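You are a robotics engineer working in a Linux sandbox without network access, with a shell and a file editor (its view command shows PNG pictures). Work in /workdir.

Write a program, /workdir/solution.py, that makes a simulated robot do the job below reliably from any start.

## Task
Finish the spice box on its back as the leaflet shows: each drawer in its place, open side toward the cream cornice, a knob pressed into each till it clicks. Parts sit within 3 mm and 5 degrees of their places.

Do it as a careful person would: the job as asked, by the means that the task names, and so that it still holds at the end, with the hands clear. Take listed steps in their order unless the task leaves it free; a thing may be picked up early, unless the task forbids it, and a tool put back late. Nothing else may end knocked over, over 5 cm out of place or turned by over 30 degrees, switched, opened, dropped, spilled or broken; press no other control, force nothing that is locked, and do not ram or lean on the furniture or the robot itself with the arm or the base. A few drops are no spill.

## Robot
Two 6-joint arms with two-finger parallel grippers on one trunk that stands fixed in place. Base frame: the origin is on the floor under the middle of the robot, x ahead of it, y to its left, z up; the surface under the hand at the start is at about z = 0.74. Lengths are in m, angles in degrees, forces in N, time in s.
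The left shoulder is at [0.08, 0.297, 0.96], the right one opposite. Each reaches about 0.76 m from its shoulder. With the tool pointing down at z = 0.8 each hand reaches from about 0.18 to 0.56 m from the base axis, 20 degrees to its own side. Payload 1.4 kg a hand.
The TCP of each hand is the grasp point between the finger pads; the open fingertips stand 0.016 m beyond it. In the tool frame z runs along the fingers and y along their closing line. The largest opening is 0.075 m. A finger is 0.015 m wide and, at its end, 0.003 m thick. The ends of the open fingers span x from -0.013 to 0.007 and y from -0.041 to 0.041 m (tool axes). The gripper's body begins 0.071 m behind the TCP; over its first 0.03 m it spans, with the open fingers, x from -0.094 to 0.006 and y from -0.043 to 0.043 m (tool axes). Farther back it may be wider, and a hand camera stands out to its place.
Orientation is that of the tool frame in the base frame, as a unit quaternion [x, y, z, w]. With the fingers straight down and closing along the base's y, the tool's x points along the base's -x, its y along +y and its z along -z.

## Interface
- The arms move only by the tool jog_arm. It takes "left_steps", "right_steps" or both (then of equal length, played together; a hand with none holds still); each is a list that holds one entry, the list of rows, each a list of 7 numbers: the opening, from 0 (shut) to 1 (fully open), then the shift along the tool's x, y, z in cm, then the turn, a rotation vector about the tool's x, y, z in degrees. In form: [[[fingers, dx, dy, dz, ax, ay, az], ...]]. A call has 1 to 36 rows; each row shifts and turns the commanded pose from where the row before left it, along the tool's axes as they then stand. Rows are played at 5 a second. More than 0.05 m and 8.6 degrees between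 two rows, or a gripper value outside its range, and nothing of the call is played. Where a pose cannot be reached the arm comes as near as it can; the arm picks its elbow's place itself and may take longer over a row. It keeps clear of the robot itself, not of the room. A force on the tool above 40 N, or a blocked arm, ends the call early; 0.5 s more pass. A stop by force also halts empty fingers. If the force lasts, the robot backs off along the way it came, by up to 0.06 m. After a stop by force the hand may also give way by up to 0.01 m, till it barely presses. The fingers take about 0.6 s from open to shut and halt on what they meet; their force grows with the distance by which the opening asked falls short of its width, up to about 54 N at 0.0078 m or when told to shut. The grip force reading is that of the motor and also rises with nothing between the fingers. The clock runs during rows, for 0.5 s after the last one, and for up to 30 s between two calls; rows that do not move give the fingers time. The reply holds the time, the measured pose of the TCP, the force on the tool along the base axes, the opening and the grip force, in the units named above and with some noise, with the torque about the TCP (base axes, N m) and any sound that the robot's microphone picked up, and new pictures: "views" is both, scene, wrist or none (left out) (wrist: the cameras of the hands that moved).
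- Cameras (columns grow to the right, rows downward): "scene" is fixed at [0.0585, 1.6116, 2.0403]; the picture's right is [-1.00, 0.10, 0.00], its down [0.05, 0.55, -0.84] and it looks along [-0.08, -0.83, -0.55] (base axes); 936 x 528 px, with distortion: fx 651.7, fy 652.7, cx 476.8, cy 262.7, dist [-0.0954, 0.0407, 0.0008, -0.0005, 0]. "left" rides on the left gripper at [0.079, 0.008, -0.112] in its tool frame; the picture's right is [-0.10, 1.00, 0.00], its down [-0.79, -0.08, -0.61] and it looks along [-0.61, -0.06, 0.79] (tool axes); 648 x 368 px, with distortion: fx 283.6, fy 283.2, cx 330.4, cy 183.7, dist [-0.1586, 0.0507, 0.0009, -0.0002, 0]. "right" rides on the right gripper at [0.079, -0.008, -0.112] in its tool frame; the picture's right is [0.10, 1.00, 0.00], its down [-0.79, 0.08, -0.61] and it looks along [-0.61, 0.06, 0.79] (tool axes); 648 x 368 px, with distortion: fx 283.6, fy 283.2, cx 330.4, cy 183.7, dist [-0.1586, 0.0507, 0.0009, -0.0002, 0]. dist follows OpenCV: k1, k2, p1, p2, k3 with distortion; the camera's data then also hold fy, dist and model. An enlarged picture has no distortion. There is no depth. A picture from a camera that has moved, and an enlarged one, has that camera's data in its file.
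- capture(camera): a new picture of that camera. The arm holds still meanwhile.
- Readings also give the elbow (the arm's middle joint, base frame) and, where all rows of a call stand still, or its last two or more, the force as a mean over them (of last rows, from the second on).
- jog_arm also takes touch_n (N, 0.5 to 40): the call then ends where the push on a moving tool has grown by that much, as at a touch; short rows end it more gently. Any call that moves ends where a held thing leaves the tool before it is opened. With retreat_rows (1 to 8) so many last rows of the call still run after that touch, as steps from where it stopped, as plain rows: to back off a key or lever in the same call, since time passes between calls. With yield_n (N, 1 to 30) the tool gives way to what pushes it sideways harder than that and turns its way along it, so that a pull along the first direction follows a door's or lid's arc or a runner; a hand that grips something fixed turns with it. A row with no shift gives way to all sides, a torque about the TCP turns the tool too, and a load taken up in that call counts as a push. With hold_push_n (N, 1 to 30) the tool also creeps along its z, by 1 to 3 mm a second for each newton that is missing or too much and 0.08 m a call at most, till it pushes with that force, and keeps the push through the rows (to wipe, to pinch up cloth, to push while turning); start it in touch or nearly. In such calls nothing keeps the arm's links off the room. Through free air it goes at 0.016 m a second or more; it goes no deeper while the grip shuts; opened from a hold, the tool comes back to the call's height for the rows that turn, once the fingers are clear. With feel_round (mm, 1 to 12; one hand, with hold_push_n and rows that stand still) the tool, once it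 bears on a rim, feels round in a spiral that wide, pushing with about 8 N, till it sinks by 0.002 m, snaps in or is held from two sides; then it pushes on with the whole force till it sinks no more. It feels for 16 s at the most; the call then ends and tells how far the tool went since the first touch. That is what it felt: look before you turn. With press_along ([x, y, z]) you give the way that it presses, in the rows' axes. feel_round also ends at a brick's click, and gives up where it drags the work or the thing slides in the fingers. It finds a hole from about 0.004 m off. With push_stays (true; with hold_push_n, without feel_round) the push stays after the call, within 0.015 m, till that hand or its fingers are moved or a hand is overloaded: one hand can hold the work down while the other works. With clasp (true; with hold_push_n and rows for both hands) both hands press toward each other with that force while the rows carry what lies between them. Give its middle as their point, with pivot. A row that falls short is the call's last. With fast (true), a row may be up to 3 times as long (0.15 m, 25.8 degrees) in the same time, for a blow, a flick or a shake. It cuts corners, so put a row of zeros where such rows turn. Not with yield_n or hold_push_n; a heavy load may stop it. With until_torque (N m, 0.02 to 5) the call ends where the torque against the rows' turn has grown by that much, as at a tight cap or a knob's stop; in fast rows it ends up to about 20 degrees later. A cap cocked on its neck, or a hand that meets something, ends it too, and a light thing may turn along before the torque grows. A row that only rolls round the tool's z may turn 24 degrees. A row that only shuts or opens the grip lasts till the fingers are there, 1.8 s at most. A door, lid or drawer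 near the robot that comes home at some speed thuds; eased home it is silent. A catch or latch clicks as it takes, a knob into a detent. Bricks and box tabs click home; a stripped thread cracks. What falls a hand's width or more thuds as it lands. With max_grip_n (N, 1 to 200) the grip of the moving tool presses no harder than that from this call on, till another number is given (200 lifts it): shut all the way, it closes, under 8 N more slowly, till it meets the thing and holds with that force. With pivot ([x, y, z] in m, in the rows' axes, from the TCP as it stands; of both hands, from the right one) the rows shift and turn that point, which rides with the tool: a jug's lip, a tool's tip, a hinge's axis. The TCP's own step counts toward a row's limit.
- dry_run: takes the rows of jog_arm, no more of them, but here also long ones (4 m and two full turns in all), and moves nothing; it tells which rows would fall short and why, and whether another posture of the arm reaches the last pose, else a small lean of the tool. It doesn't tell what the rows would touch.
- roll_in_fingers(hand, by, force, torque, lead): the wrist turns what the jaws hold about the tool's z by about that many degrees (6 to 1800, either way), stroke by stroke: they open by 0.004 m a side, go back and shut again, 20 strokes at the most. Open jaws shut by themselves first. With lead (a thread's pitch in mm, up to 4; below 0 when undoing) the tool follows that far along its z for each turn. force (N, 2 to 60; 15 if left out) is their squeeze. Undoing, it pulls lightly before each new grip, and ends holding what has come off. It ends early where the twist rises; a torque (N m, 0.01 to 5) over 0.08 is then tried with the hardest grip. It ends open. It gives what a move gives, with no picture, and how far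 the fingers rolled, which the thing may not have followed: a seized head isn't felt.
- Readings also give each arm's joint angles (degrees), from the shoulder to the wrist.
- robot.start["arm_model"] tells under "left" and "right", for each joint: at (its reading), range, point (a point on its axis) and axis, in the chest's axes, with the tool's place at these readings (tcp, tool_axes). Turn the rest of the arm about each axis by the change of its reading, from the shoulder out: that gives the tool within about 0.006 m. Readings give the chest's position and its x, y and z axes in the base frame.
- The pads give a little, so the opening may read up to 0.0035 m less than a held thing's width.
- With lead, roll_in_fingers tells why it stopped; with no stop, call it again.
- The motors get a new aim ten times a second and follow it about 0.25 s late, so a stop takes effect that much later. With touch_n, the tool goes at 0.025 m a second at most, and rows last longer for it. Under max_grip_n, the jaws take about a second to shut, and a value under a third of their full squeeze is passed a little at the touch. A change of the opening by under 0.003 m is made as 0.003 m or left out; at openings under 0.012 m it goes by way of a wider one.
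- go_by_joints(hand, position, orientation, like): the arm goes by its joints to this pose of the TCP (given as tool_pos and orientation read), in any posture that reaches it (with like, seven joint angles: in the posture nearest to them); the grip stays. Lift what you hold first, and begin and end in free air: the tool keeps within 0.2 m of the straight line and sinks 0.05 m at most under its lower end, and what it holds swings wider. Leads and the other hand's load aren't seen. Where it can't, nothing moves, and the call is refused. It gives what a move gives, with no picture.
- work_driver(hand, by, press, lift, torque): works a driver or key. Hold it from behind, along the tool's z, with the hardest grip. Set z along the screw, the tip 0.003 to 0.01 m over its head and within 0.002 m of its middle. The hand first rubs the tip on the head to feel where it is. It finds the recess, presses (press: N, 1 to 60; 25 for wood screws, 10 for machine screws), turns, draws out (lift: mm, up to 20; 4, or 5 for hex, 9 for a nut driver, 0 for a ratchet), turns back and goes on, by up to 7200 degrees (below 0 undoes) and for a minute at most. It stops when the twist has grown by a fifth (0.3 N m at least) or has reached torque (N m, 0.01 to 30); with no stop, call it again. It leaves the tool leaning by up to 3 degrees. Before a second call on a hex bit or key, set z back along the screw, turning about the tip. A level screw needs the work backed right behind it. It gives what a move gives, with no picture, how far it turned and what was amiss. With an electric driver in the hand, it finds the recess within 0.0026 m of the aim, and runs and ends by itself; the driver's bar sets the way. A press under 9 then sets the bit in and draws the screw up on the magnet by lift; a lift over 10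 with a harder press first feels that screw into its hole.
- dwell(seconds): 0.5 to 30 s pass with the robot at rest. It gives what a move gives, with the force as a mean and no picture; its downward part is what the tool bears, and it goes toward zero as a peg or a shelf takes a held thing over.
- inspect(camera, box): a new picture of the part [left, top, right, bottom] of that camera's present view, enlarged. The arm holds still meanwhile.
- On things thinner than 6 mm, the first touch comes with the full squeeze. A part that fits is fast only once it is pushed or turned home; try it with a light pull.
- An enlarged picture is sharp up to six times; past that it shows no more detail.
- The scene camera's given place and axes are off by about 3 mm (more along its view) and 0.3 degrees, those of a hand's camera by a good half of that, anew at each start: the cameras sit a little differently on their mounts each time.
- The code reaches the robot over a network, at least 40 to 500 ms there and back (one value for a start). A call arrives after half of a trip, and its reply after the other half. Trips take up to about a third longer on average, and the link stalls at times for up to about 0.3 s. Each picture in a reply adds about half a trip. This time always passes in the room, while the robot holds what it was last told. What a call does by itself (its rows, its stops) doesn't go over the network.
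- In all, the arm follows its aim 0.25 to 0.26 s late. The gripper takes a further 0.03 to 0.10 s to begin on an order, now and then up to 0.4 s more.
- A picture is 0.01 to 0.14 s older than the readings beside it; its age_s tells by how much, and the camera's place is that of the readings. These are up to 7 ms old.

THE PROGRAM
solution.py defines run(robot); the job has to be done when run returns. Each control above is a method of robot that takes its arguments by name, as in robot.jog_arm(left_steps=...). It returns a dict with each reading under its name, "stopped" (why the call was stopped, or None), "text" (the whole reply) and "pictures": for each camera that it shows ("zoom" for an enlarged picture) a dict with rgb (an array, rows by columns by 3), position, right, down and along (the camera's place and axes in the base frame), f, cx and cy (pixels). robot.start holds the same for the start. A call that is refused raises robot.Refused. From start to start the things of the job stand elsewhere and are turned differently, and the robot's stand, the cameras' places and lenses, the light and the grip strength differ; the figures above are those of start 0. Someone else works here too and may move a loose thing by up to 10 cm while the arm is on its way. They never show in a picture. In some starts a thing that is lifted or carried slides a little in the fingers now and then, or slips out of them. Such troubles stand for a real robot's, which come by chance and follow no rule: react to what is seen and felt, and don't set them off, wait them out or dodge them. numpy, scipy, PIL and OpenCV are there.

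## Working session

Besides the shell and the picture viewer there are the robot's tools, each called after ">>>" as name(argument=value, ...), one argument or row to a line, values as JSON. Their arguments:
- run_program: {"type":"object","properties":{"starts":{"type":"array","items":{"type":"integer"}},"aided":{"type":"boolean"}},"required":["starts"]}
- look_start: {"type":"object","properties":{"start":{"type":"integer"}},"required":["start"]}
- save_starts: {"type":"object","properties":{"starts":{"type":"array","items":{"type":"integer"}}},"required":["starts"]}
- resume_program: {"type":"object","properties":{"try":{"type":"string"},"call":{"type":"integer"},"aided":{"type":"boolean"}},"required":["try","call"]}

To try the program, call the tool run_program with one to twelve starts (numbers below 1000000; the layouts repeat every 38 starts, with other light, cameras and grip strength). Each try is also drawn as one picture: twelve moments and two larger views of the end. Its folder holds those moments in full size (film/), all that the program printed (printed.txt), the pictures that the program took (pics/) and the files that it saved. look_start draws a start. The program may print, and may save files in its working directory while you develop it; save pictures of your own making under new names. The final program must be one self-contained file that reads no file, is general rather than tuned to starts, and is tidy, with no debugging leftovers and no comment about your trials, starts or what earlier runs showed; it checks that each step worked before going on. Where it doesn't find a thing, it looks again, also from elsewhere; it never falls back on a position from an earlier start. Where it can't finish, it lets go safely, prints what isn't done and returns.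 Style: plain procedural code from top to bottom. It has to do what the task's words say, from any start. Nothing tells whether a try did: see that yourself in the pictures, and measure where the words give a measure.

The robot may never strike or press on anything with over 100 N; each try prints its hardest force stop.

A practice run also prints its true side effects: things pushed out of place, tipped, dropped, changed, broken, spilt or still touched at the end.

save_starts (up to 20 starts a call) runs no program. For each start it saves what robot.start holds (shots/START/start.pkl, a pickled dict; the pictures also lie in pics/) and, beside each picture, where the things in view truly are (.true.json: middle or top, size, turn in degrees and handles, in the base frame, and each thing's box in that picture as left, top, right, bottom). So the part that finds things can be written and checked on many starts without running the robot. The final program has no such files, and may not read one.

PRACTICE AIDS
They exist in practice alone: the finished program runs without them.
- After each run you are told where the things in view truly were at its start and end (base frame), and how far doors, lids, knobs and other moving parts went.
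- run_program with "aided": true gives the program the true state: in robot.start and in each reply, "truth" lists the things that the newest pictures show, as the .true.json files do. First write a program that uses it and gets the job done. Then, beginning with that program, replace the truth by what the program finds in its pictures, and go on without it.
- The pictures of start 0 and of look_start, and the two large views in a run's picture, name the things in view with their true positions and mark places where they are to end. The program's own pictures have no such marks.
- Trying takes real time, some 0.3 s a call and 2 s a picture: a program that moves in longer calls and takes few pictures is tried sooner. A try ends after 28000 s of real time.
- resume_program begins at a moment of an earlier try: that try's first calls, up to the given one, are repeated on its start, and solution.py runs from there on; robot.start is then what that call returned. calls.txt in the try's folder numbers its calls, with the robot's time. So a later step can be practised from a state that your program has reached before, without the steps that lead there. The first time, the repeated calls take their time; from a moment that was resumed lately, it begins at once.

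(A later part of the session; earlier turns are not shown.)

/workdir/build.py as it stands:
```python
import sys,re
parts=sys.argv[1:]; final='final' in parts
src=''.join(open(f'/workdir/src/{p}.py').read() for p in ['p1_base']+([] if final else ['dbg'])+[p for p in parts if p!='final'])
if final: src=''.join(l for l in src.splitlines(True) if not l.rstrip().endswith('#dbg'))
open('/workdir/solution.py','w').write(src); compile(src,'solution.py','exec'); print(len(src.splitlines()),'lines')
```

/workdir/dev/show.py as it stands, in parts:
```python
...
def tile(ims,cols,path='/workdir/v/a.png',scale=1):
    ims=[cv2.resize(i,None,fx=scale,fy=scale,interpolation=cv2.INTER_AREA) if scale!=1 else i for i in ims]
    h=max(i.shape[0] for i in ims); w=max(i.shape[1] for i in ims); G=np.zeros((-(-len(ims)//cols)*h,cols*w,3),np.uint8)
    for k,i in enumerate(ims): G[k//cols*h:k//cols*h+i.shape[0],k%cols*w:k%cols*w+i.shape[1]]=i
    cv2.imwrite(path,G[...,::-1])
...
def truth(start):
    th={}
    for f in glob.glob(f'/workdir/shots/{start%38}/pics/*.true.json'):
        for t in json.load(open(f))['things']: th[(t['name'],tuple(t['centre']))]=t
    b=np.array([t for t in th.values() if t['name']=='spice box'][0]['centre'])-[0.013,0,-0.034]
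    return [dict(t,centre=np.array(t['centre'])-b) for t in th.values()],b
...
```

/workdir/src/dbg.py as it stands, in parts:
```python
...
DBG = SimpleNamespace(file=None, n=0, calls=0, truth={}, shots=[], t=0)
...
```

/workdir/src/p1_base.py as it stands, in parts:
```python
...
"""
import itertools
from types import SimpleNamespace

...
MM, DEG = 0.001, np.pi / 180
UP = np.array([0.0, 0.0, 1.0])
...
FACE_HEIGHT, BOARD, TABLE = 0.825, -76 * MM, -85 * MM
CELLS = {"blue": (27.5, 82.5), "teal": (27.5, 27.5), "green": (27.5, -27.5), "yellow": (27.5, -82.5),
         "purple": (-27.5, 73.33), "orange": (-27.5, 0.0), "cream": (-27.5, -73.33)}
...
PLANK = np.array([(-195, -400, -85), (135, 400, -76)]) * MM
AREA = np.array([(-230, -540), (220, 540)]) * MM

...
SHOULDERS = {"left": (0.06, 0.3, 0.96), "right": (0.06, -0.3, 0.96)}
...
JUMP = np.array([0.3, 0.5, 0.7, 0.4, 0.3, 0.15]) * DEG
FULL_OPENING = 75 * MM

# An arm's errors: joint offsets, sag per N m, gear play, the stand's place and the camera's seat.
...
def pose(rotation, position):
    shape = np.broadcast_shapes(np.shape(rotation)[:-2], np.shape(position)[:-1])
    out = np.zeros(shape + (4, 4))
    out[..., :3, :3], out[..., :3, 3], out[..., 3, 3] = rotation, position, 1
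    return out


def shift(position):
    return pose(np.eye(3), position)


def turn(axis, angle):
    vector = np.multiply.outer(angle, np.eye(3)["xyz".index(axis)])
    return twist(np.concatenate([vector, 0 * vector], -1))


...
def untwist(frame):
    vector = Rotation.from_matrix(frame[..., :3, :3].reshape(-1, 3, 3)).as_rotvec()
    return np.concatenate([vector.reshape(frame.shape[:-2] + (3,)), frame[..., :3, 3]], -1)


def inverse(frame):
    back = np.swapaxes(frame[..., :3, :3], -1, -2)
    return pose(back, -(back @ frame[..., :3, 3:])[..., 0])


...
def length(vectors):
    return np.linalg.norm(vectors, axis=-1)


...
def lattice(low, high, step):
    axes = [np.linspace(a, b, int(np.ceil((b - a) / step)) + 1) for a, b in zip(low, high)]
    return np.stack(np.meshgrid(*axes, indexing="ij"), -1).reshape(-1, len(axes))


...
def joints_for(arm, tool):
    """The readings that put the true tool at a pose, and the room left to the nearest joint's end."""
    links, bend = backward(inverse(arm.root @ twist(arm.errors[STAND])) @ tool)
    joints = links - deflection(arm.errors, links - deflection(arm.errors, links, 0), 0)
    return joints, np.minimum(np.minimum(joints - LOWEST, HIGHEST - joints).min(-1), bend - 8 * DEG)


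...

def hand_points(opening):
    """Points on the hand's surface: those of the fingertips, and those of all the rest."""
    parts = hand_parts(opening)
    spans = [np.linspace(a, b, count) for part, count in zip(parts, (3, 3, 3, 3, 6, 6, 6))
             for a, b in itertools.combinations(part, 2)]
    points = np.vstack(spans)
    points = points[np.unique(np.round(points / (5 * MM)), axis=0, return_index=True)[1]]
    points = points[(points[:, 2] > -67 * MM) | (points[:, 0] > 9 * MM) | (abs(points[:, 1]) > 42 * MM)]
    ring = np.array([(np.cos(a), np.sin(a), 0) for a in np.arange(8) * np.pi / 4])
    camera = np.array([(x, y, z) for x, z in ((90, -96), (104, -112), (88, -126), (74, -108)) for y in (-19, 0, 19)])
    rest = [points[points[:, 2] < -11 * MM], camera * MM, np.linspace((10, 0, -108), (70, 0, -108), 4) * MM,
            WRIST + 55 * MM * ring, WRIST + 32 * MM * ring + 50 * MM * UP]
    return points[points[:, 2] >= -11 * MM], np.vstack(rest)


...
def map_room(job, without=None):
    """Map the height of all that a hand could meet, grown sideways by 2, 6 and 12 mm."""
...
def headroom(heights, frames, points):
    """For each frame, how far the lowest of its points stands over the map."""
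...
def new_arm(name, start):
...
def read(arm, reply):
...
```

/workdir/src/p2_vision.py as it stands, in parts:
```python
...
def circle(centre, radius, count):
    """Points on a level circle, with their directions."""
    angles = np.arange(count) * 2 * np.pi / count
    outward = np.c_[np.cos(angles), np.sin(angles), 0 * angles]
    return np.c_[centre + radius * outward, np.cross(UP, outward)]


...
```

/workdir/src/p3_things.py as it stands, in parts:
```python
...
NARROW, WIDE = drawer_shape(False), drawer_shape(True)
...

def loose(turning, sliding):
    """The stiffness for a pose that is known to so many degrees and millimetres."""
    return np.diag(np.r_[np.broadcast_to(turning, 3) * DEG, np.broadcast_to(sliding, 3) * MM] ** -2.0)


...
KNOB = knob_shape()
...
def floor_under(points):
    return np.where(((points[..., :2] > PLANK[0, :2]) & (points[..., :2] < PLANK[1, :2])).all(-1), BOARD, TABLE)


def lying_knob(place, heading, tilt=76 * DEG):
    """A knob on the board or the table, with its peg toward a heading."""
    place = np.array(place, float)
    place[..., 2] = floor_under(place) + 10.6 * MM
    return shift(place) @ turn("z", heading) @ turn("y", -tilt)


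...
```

```bash
cd /workdir; python3 - <<'E'
s=open('src/p3_things.py').read()
a=s.index('TINTS = '); b=s.index('def loose')
s=s[:a]+'''TINTS = {"blue": (-0.32, -0.58), "teal": (-0.97, -0.36), "green": (-0.32, -0.04), "yellow": (0.05, 0.72),
         "purple": (0.28, -0.55), "orange": (0.26, -0.01), "cream": (-0.14, -0.13)}


'''+s[b:]
open('src/p3_things.py','w').write(s)
E
cat > src/p4_plan.py <<'E'


# ---------------------------------------------------------------- choosing an arm, a grasp and a way

def pointing(heading, tilt, side=0.0):
    """A tool that points down, leaning by a tilt toward a heading; all in degrees."""
    return turn("z", np.multiply(heading, DEG)) @ turn("y", np.pi - np.multiply(tilt, DEG)) @ turn("x", side * DEG)


def drawer_grasps(drawer):
    """Grasps on the front plate: the tool's pose in the drawer's frame, the width held, the opening and a cost."""
    grasps = []
    for heading, tilt in itertools.product((0, 90, 180, 270), (-52, -40, -28, -14, 0, 12, 24, 36, 48, 60)):
        width = 2 * drawer.shape.plate[1, int(heading % 180 == 0)]
        grasps.append(SimpleNamespace(pose=shift(-7 * MM * UP) @ pointing(heading, tilt) @ shift(-PAD), width=width,
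                                      opening=min(width + 14 * MM, FULL_OPENING), square=True,
                                      cost=0.15 * (width > 50 * MM) + 0.25 * (tilt / 50) ** 2))
    return grasps


def knob_grasps(frame):
    """Grasps on a knob's head. Only those square to its axis can put it into a hole."""
    level = shift(frame[:3, 3]) @ turn("z", np.arctan2(-frame[1, 2], -frame[0, 2]))
    grasps = []
    for heading, tilt, roll, high in itertools.product((0, 180), range(-30, 46, 6), (0, -14, 14), (0, 2.5 * MM)):
        tool = inverse(frame) @ level @ pointing(heading, tilt) @ shift(-PAD - high * UP)
        for opening in (34 * MM, 27 * MM):
            grasps.append(SimpleNamespace(pose=turn("z", roll * DEG) @ tool, width=21 * MM, opening=opening, square=True,
                                          cost=0.1 * (roll != 0) + 0.15 * (high > 0) + 0.15 * (opening < 30 * MM)))
    for heading, tilt, side in itertools.product(range(0, 360, 20), (-15, 0, 15, 30, 42), (0, -14, 14)):
        tool = inverse(frame) @ level @ shift((5 * MM, 0, -MM * (side == 0))) @ pointing(heading, tilt, side)
        reach = 21 * MM + 16 * MM * abs(np.sin(heading * DEG))
        grasps.append(SimpleNamespace(pose=tool @ shift(-PAD - (side != 0) * 2 * MM * UP), width=21 * MM,
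                                      opening=reach + 8 * MM, square=False, cost=0.5 + 0.2 * (side != 0)))
    return grasps


def strain(job, arm, tools, opening, lift):
    """What it costs to work at each pose and to lift from it; infinite where that cannot be done."""
    joints, room = joints_for(arm, tools)
    room = np.minimum(room, joints_for(arm, shift(lift * UP) @ tools)[1] + 2 * DEG)
    able = np.nonzero((room > 2.5 * DEG) & (abs(joints[:, 0]) < 85 * DEG) & (joints[:, 1] > -45 * DEG))[0]
    tips, rest = hand_points(opening)
    able = able[headroom(job.heights[0], tools[able], tips) > 0.3 * MM]
    able = able[headroom(job.heights[1], tools[able], rest) > 2 * MM]
    cost = np.full(len(tools), np.inf)
    cost[able] = (0.3 * np.clip(1 - room[able] / (15 * DEG), 0, 1) ** 2
                  + 0.2 * (headroom(job.heights[1], tools[able], tips) < 0)
                  + 0.3 * np.clip(1 - headroom(job.heights[2], tools[able], rest) / (12 * MM), 0, 1)
                  + 0.05 * (joints[able, 4] ** 2 + 0.3 * joints[able, 5] ** 2))
    return cost


def strains(job, holds, frames, lift):
    """The strain of each hold (an arm and a grasp) on a thing at each of its poses."""
    table = np.empty((len(holds), len(frames)))
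    for arm, opening in itertools.product(job.arms, {grasp.opening for _, grasp in holds}):
        rows = [k for k, hold in enumerate(holds) if hold[0] is arm and hold[1].opening == opening]
        if rows:
            tools = frames @ np.array([holds[k][1].pose for k in rows])[:, None]
            table[rows] = strain(job, arm, tools.reshape(-1, 4, 4), opening, lift).reshape(len(rows), -1)
    return table


def cell_pose(drawer):
    return shift(np.r_[CELLS[drawer.name], 0] * MM)


def goals_for(job, thing):
    """The poses at which the hand lets go of a thing for good, what each costs, and the drawer that it is about."""
    if thing.shape is not KNOB:
        return shift(np.array([16, 20, 25, 30])[:, None] * MM * UP) @ cell_pose(thing), [0, 0.05, 0.3, 0.6], [thing] * 4
    spins = shift(KNOB_SEAT * UP) @ turn("z", np.arange(0, 360, 12) * DEG)
    bare = [drawer for drawer in job.drawers if drawer.done and drawer.knob is None for _ in spins]
    return (np.array([shift(drawer.pose[:3, 3]) @ spins[k % len(spins)] for k, drawer in enumerate(bare)]),
            [0.25 * (drawer.shape is WIDE) for drawer in bare], bare)


def resting_places(job, thing):
    """Poses on free spots of the board at which to set a thing down, and what each costs."""
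    spots = lattice((-0.15, -0.36, BOARD), (0.1, 0.36, BOARD), 0.028)
    radius = 28 * MM if thing.shape is KNOB else length(thing.shape.plate[1]) + 2 * MM
    disc = np.vstack([circle(np.zeros(3), r, 20)[:, :3] for r in np.arange(radius, 0, -10 * MM)])
    spots = spots[headroom(job.heights[1], shift(spots), disc) > -MM]
    crowded = headroom(job.heights[2], shift(spots), disc * 1.3) < -MM
    order = np.argsort(crowded + job.random.uniform(0, 0.9, len(spots)) + 2 * abs(spots[:, 1]))[:45]
    spots, headings = np.repeat(spots[order], 15, 0), np.tile(np.arange(15) * 24 * DEG, len(order))
    if thing.shape is KNOB:
        frames = lying_knob(spots, headings, 76 * DEG if thing.pose[2, 2] > -0.7 else 115 * DEG)
    else:
        frames = shift(spots + 70 * MM * UP) @ turn("z", headings)
    return frames, 0.15 * np.repeat(crowded[order], 15)


def plan_move(job, thing):
    """The first move of the cheapest way to a thing's place: at once, or set down and grasped anew on the way."""
    map_room(job, without=thing)
    if thing.shape is KNOB:
        thing.pose = thing.pose @ turn("z", np.arctan2(thing.pose[2, 1], thing.pose[2, 0]))
        grasps = knob_grasps(thing.pose)
        if abs(np.arccos(thing.pose[2, 2]) - 76 * DEG) > 8 * DEG:
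            grasps += knob_grasps(lying_knob(np.zeros(3), 0))
    else:
        grasps = drawer_grasps(thing)
    holds = list(itertools.product(job.arms, grasps))
    own = np.array([1 + grasp.cost for _, grasp in holds])
    goals, goal_costs, drawers = goals_for(job, thing)
    taking = strains(job, holds, thing.pose[None], 40 * MM)[:, 0]
    for arm, tool in thing.failed:
        misses = untwist(inverse(tool) @ thing.pose @ np.array([grasp.pose for _, grasp in holds]))
        taking += 0.6 * np.array([a is arm for a, _ in holds]) * (length(misses[:, :3]) < 20 * DEG)
    giving = np.full((len(holds), len(goals)), np.inf)
    able = [k for k, (_, grasp) in enumerate(holds) if grasp.square
            and (thing.shape is not KNOB or grasp.pose[2, 2] < -0.1)]
    giving[able] = strains(job, [holds[k] for k in able], goals, (35 if thing.shape is KNOB else 72) * MM) + goal_costs
    best = (own + taking + giving.min(1)).argmin()
    cost, end = (own + taking + giving.min(1))[best], giving[best].argmin()
    move = SimpleNamespace(hold=holds[best], target=goals[end], drawer=drawers[end], cost=cost)
    if cost > 2.3:
        useful = np.union1d(*(np.argsort(costs)[:min(np.isfinite(costs).sum(), 70)]
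                              for costs in (own + taking, own + giving.min(1))))
        places, place_costs = resting_places(job, thing)
        resting = strains(job, [holds[k] for k in useful], places, 50 * MM) + place_costs
        onward = giving.min(1)[useful]
        for _ in range(2):
            remaining = (resting + (own[useful] + onward)[:, None]).min(0, initial=np.inf)
            onward = np.minimum(onward, (resting + remaining).min(1, initial=np.inf))
        ways = resting + remaining + (own + taking)[useful, None]
        if ways.min(initial=np.inf) < cost:
            best, end = np.unravel_index(ways.argmin(), ways.shape)
            move = SimpleNamespace(hold=holds[useful[best]], target=places[end], drawer=None, cost=ways.min())
    map_room(job)
    return move if np.isfinite(move.cost) else None
E
python3 - <<'E'
s=open('/workdir/src/p1_base.py').read()
s=s.replace('''FULL_OPENING = 75 * MM
''','''FULL_OPENING, PAD = 75 * MM, np.array([-2.5, 0, 9.5]) * MM
''').replace('''AREA = np''','''KNOB_SEAT = 14.5 * MM
AREA = np''')
s=s.replace("def hand_points(opening):","@functools.cache\ndef hand_points(opening):").replace("import itertools\n","import functools\nimport itertools\n")
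open('/workdir/src/p1_base.py','w').write(s)
E
python3 build.py p2_vision p3_things p4_plan t_survey; cd dev; cat > tplan.py <<'E'
from show import *
DBG.file=sys.stdout
def world(st,rng):
    th,b=truth(st); start=pickle.load(open(f'/workdir/shots/{st}/start.pkl','rb'))
    job=SimpleNamespace(arms=[new_arm(n,start) for n in SHOULDERS],surveyed=True,random=np.random.default_rng(0),leaflet=shift((0.205,0.05,TABLE)),knobs=[],drawers=[])
    for a in job.arms: a.root=shift(a.shoulder-b+(0,0,-0.003)); a.errors[3]=rng.normal()*2.5*DEG
    for n,(x,y) in CELLS.items():
        t=[t for t in th if n in t['name']][0]; F=shift(t['centre'])@turn('z',(t['yaw']+90)*DEG)
        if t['tilt']>45: F=F@turn('y',np.pi/2*rng.choice([-1,1]))
        else: F=shift(t['centre'])@turn('x',-np.sign(t['centre'][1])*t['tilt']*DEG)@turn('z',(t['yaw']+90)*DEG)
        job.drawers.append(SimpleNamespace(name=n,shape=NARROW if x>0 else WIDE,pose=F@shift((0,0,.035)),done=False,failed=[],knob=None))
    for t in th:
        if 'knob' in t['name']:
            F=shift(t['centre'])@turn('z',(t['yaw']+rng.choice([147,213])+180)*DEG)@turn('y',-t['tilt']*DEG)@shift((0,0,.009))
            if t['tilt']==76: F[2,3]=floor_under(F[:3,3])+0.0108
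            job.knobs.append(SimpleNamespace(name='k',shape=KNOB,pose=F,done=False,failed=[]))
    return job,b
def tilt_of(T): return np.arccos(-T[2,2])/DEG
if __name__=='__main__':
  for st in map(int,sys.argv[1:]):
    job,b=world(st,np.random.default_rng(st)); line=f'{st} {b[0]:.3f} {b[1]:.3f}'; t0=time.time()
    for th in job.drawers+sorted(job.knobs,key=lambda k:-k.pose[0,3]):
        line+=' '+th.name[:2]+':'
        for _ in range(4):
            m=plan_move(job,th)
            if m is None: line+=f'NONE{(th.pose[:2,3]/MM).round()}'; break
            line+=m.hold[0].name[0]+('' if m.hold[1].square else '~'); th.pose=m.target
            if m.drawer: line+=f'{m.cost:.1f}/{tilt_of(m.target@m.hold[1].pose):.0f}'; break
        if th.shape is not KNOB: th.pose=cell_pose(th); th.done=True
        elif m and m.drawer: m.drawer.knob=th
    print(line,f'{time.time()-t0:.0f}s',flush=True)
E
(python3 tplan.py $(seq 0 12) > /tmp/a.txt & python3 tplan.py $(seq 13 25) > /tmp/b.txt; wait); cat /tmp/a.txt /tmp/b.txt
```

```text
1261 lines
0 0.515 -0.028 bl:rr1.3/48 te:l1.2/36 gr:r1.5/28 ye:l1.4/60 pu:r1.3/36 or:l1.2/24 cr:lr1.2/36 k:NONE[190.   1.] k:r1.1/34 k:l1.1/34 k:r1.1/34 k:r1.6/52 k:r~r1.3/64 k:r1.4/76 7s
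1 0.415 -0.028 bl:r1.4/24 te:l1.4/12 gr:r1.5/28 ye:lr1.1/24 pu:r1.0/12 or:l1.2/12 cr:l1.1/24 k:l1.1/64 k:r1.0/64 k:r1.0/34 k:l1.1/34 k:r1.3/58 k:r~r1.3/58 k:r1.3/76 5s
2 0.465 -0.028 bl:r1.5/36 te:ll1.1/24 gr:r1.1/12 ye:l1.3/48 pu:rr1.1/24 or:ll1.1/24 cr:ll1.1/36 k:NONE[ 43. 416.] k:r2.1/64 k:r1.1/58 k:r1.0/64 k:ll1.0/52 k:r1.3/64 k:r~r1.3/58 6s
3 0.465 -0.078 bl:rr1.1/24 te:l1.5/36 gr:r1.4/14 ye:lr1.1/36 pu:r1.1/24 or:l1.1/24 cr:r1.3/48 k:r1.0/76 k:l1.5/76 k:r1.4/58 k:l1.1/58 k:r1.8/58 k:l1.6/76 k:l1.3/52 4s
4 0.365 -0.178 bl:r1.0/0 te:r1.1/0 gr:r1.4/0 ye:r1.4/24 pu:r1.0/0 or:l1.3/36 cr:r1.0/0 k:l1.3/76 k:l1.0/46 k:l1.9/70 k:r1.0/46 k:NONE[-168. -124.] k:r~r1.3/52 4s
5 0.415 -0.178 bl:r1.1/12 te:r1.1/24 gr:r1.3/12 ye:NONE[ 62. 413.] pu:r1.1/14 or:lr1.0/12 cr:r1.1/12 k:r1.3/34 k:r1.0/64 k:r1.1/58 k:r1.0/64 k:r1.3/58 k:l1.9/64 k:r1.5/58 4s
6 0.365 -0.178 bl:r1.3/0 te:r1.3/12 gr:r1.0/0 ye:r1.0/0 pu:r1.0/0 or:r1.4/48 cr:r1.2/24 k:l1.0/64 k:rr1.0/34 k:r1.5/52 k:lr1.0/64 k:lr1.0/52 k:r1.6/52 k:r1.3/46 6s
7 0.465 -0.178 bl:r1.0/12 te:lr1.0/12 gr:r1.0/12 ye:lr1.0/12 pu:r1.0/0 or:r1.2/24 cr:r1.1/24 k:r1.1/58 k:l1.0/42 k:r~l1.0/64 k:l1.0/64 k:ll1.3/64 k:NONE[-169.   70.] k:NONE[-175.  110.] 7s
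8 0.415 0.022 bl:r1.2/36 te:ll1.0/12 gr:r1.4/24 ye:l1.1/24 pu:r1.2/24 or:l1.1/12 cr:l1.1/12 k:l1.0/76 k:r1.0/76 k:r1.7/76 k:r1.7/64 k:l1.3/76 k:l1.4/52 k:r1.7/52 4s
9 0.415 -0.078 bl:r1.0/12 te:r1.2/36 gr:r1.4/0 ye:r1.9/60 pu:r1.1/12 or:lr1.0/12 cr:l1.3/36 k:r~r1.0/52 k:l1.1/40 k:r1.0/64 k:r1.1/34 k:r1.3/34 k:l1.3/52 k:r~r1.3/46 5s
10 0.465 -0.028 bl:rr1.2/36 te:l1.1/24 gr:r1.1/12 ye:l1.3/48 pu:r1.1/24 or:l1.2/24 cr:l1.2/36 k:rr1.0/70 k:r1.1/34 k:r1.8/64 k:r1.0/46 k:l1.3/58 k:l1.3/58 k:r1.4/58 5s
11 0.415 -0.028 bl:r1.1/24 te:ll1.0/12 gr:r1.4/12 ye:l1.5/36 pu:r1.1/12 or:l1.1/12 cr:l1.2/24 k:ll1.0/64 k:r1.1/40 k:l1.2/34 k:r1.0/64 k:r1.6/46 k:l1.3/34 k:l1.9/64 6s
12 0.515 -0.028 bl:r1.4/48 te:ll1.2/36 gr:r1.1/24 ye:lr1.1/24 pu:r1.2/36 or:lr1.2/36 cr:lr1.2/36 k:l1.1/64 k:r1.3/64 k:r1.5/76 k:l1.1/52 k:r1.5/76 k:r1.7/64 k:l1.3/58 5s
13 0.465 -0.028 bl:r1.6/36 te:l1.1/24 gr:r1.1/24 ye:rr1.1/12 pu:r1.1/24 or:l1.1/24 cr:NONE[ 62. 489.] k:l1.1/34 k:r1.0/70 k:r~r1.0/58 k:r1.0/58 k:NONE[-168.   73.] k:r1.9/76 5s
14 0.515 0.022 bl:r1.4/60 te:l1.1/24 gr:r1.6/48 ye:l1.3/48 pu:r1.3/48 or:ll1.1/24 cr:NONE[  6. 487.] k:l1.1/52 k:l1.0/64 k:rr1.0/70 k:r1.0/64 k:NONE[-167.  -98.] k:r1.3/64 k:r1.3/34 5s
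15 0.465 0.022 bl:r1.6/48 te:l1.1/24 gr:r1.8/28 ye:r1.5/36 pu:rl1.2/36 or:l1.1/12 cr:l1.1/24 k:r1.0/76 k:l1.0/70 k:r1.0/58 k:r~r1.0/52 k:r1.4/76 k:l1.9/76 k:r1.7/70 4s
16 0.465 -0.028 bl:r1.5/36 te:l1.1/24 gr:r1.1/12 ye:r1.6/48 pu:r1.6/60 or:r1.2/36 cr:l1.2/36 k:r1.0/64 k:l1.0/64 k:r1.7/76 k:l1.1/52 k:l2.3/58 k:l1.3/58 k:r1.7/76 3s
17 0.465 -0.178 bl:r1.4/0 te:r1.1/12 gr:r1.4/0 ye:r1.1/24 pu:rr1.1/0 or:l1.6/60 cr:r1.3/48 k:r1.6/82 k:r1.0/70 k:r1.0/34 k:r2.1/58 k:r1.2/46 k:r1.3/58 k:r1.5/76 3s
18 0.415 -0.028 bl:r1.4/24 te:l1.5/12 gr:r1.0/12 ye:NONE[ 23. 484.] pu:rr1.0/12 or:l1.0/12 cr:l1.2/24 k:NONE[189. -27.] k:l1.0/64 k:r1.6/64 k:l1.0/64 k:l2.2/64 k:rr1.0/52 k:NONE[-197. -234.] 6s
19 0.365 -0.028 bl:r1.1/12 te:l1.1/12 gr:r1.4/0 ye:lr1.1/24 pu:r1.1/12 or:r1.0/12 cr:l1.1/12 k:l1.1/34 k:ll1.0/46 k:r1.0/52 k:l~l1.0/46 k:r1.3/52 k:l1.9/76 5s
20 0.415 -0.078 bl:r1.0/12 te:r1.1/24 gr:r1.3/0 ye:r1.3/12 pu:r1.0/0 or:lr1.0/12 cr:NONE[ 68. 491.] k:l1.0/64 k:r1.4/64 k:r1.1/34 k:r~l1.0/46 k:l1.3/34 k:r1.6/70 k:r1.3/58 4s
21 0.415 -0.078 bl:r1.1/12 te:l1.1/24 gr:r1.4/0 ye:NONE[123. 471.] pu:r1.0/0 or:l1.1/24 cr:l1.4/36 k:l1.1/34 k:r1.0/34 k:r1.0/58 k:r2.0/58 k:NONE[-123.   99.] k:r1.3/76 k:ll1.3/34 5s
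22 0.415 0.022 bl:l1.1/24 te:l1.1/12 gr:rr1.0/12 ye:l1.1/24 pu:l1.2/36 or:l1.0/12 cr:l1.1/12 k:l1.1/40 k:l1.0/58 k:l1.6/82 k:l1.0/46 k:l1.3/76 k:NONE[-165.  -79.] k:r1.3/52 4s
23 0.515 0.022 bl:r1.6/48 te:l1.1/24 gr:r1.6/48 ye:ll1.3/48 pu:rl1.2/36 or:l1.1/24 cr:l1.2/36 k:r1.3/76 k:l1.0/70 k:l1.0/64 k:r1.0/64 k:l~r1.3/64 k:r1.3/34 k:r1.3/52 4s
24 0.365 -0.028 bl:l1.1/24 te:l1.4/12 gr:r1.0/0 ye:l1.1/24 pu:r1.1/12 or:l1.0/0 cr:l1.5/28 k:l1.0/64 k:r1.0/34 k:ll1.0/46 k:l1.0/76 k:l1.3/34 k:NONE[-168.    4.] k:r1.6/76 5s
25 0.515 0.022 bl:r1.7/60 te:l1.9/28 gr:rr1.1/36 ye:lr1.2/48 pu:r1.3/48 or:ll1.1/24 cr:l1.2/36 k:l1.8/40 k:l1.1/58 k:r1.9/64 k:ll1.0/52 k:r1.3/64 k:r1.3/58 k:l1.7/34 5s/workdir/solution.py:1199: RuntimeWarning: invalid value encountered in arccos
  if abs(np.arccos(thing.pose[2, 2]) - 76 * DEG) > 8 * DEG:
```

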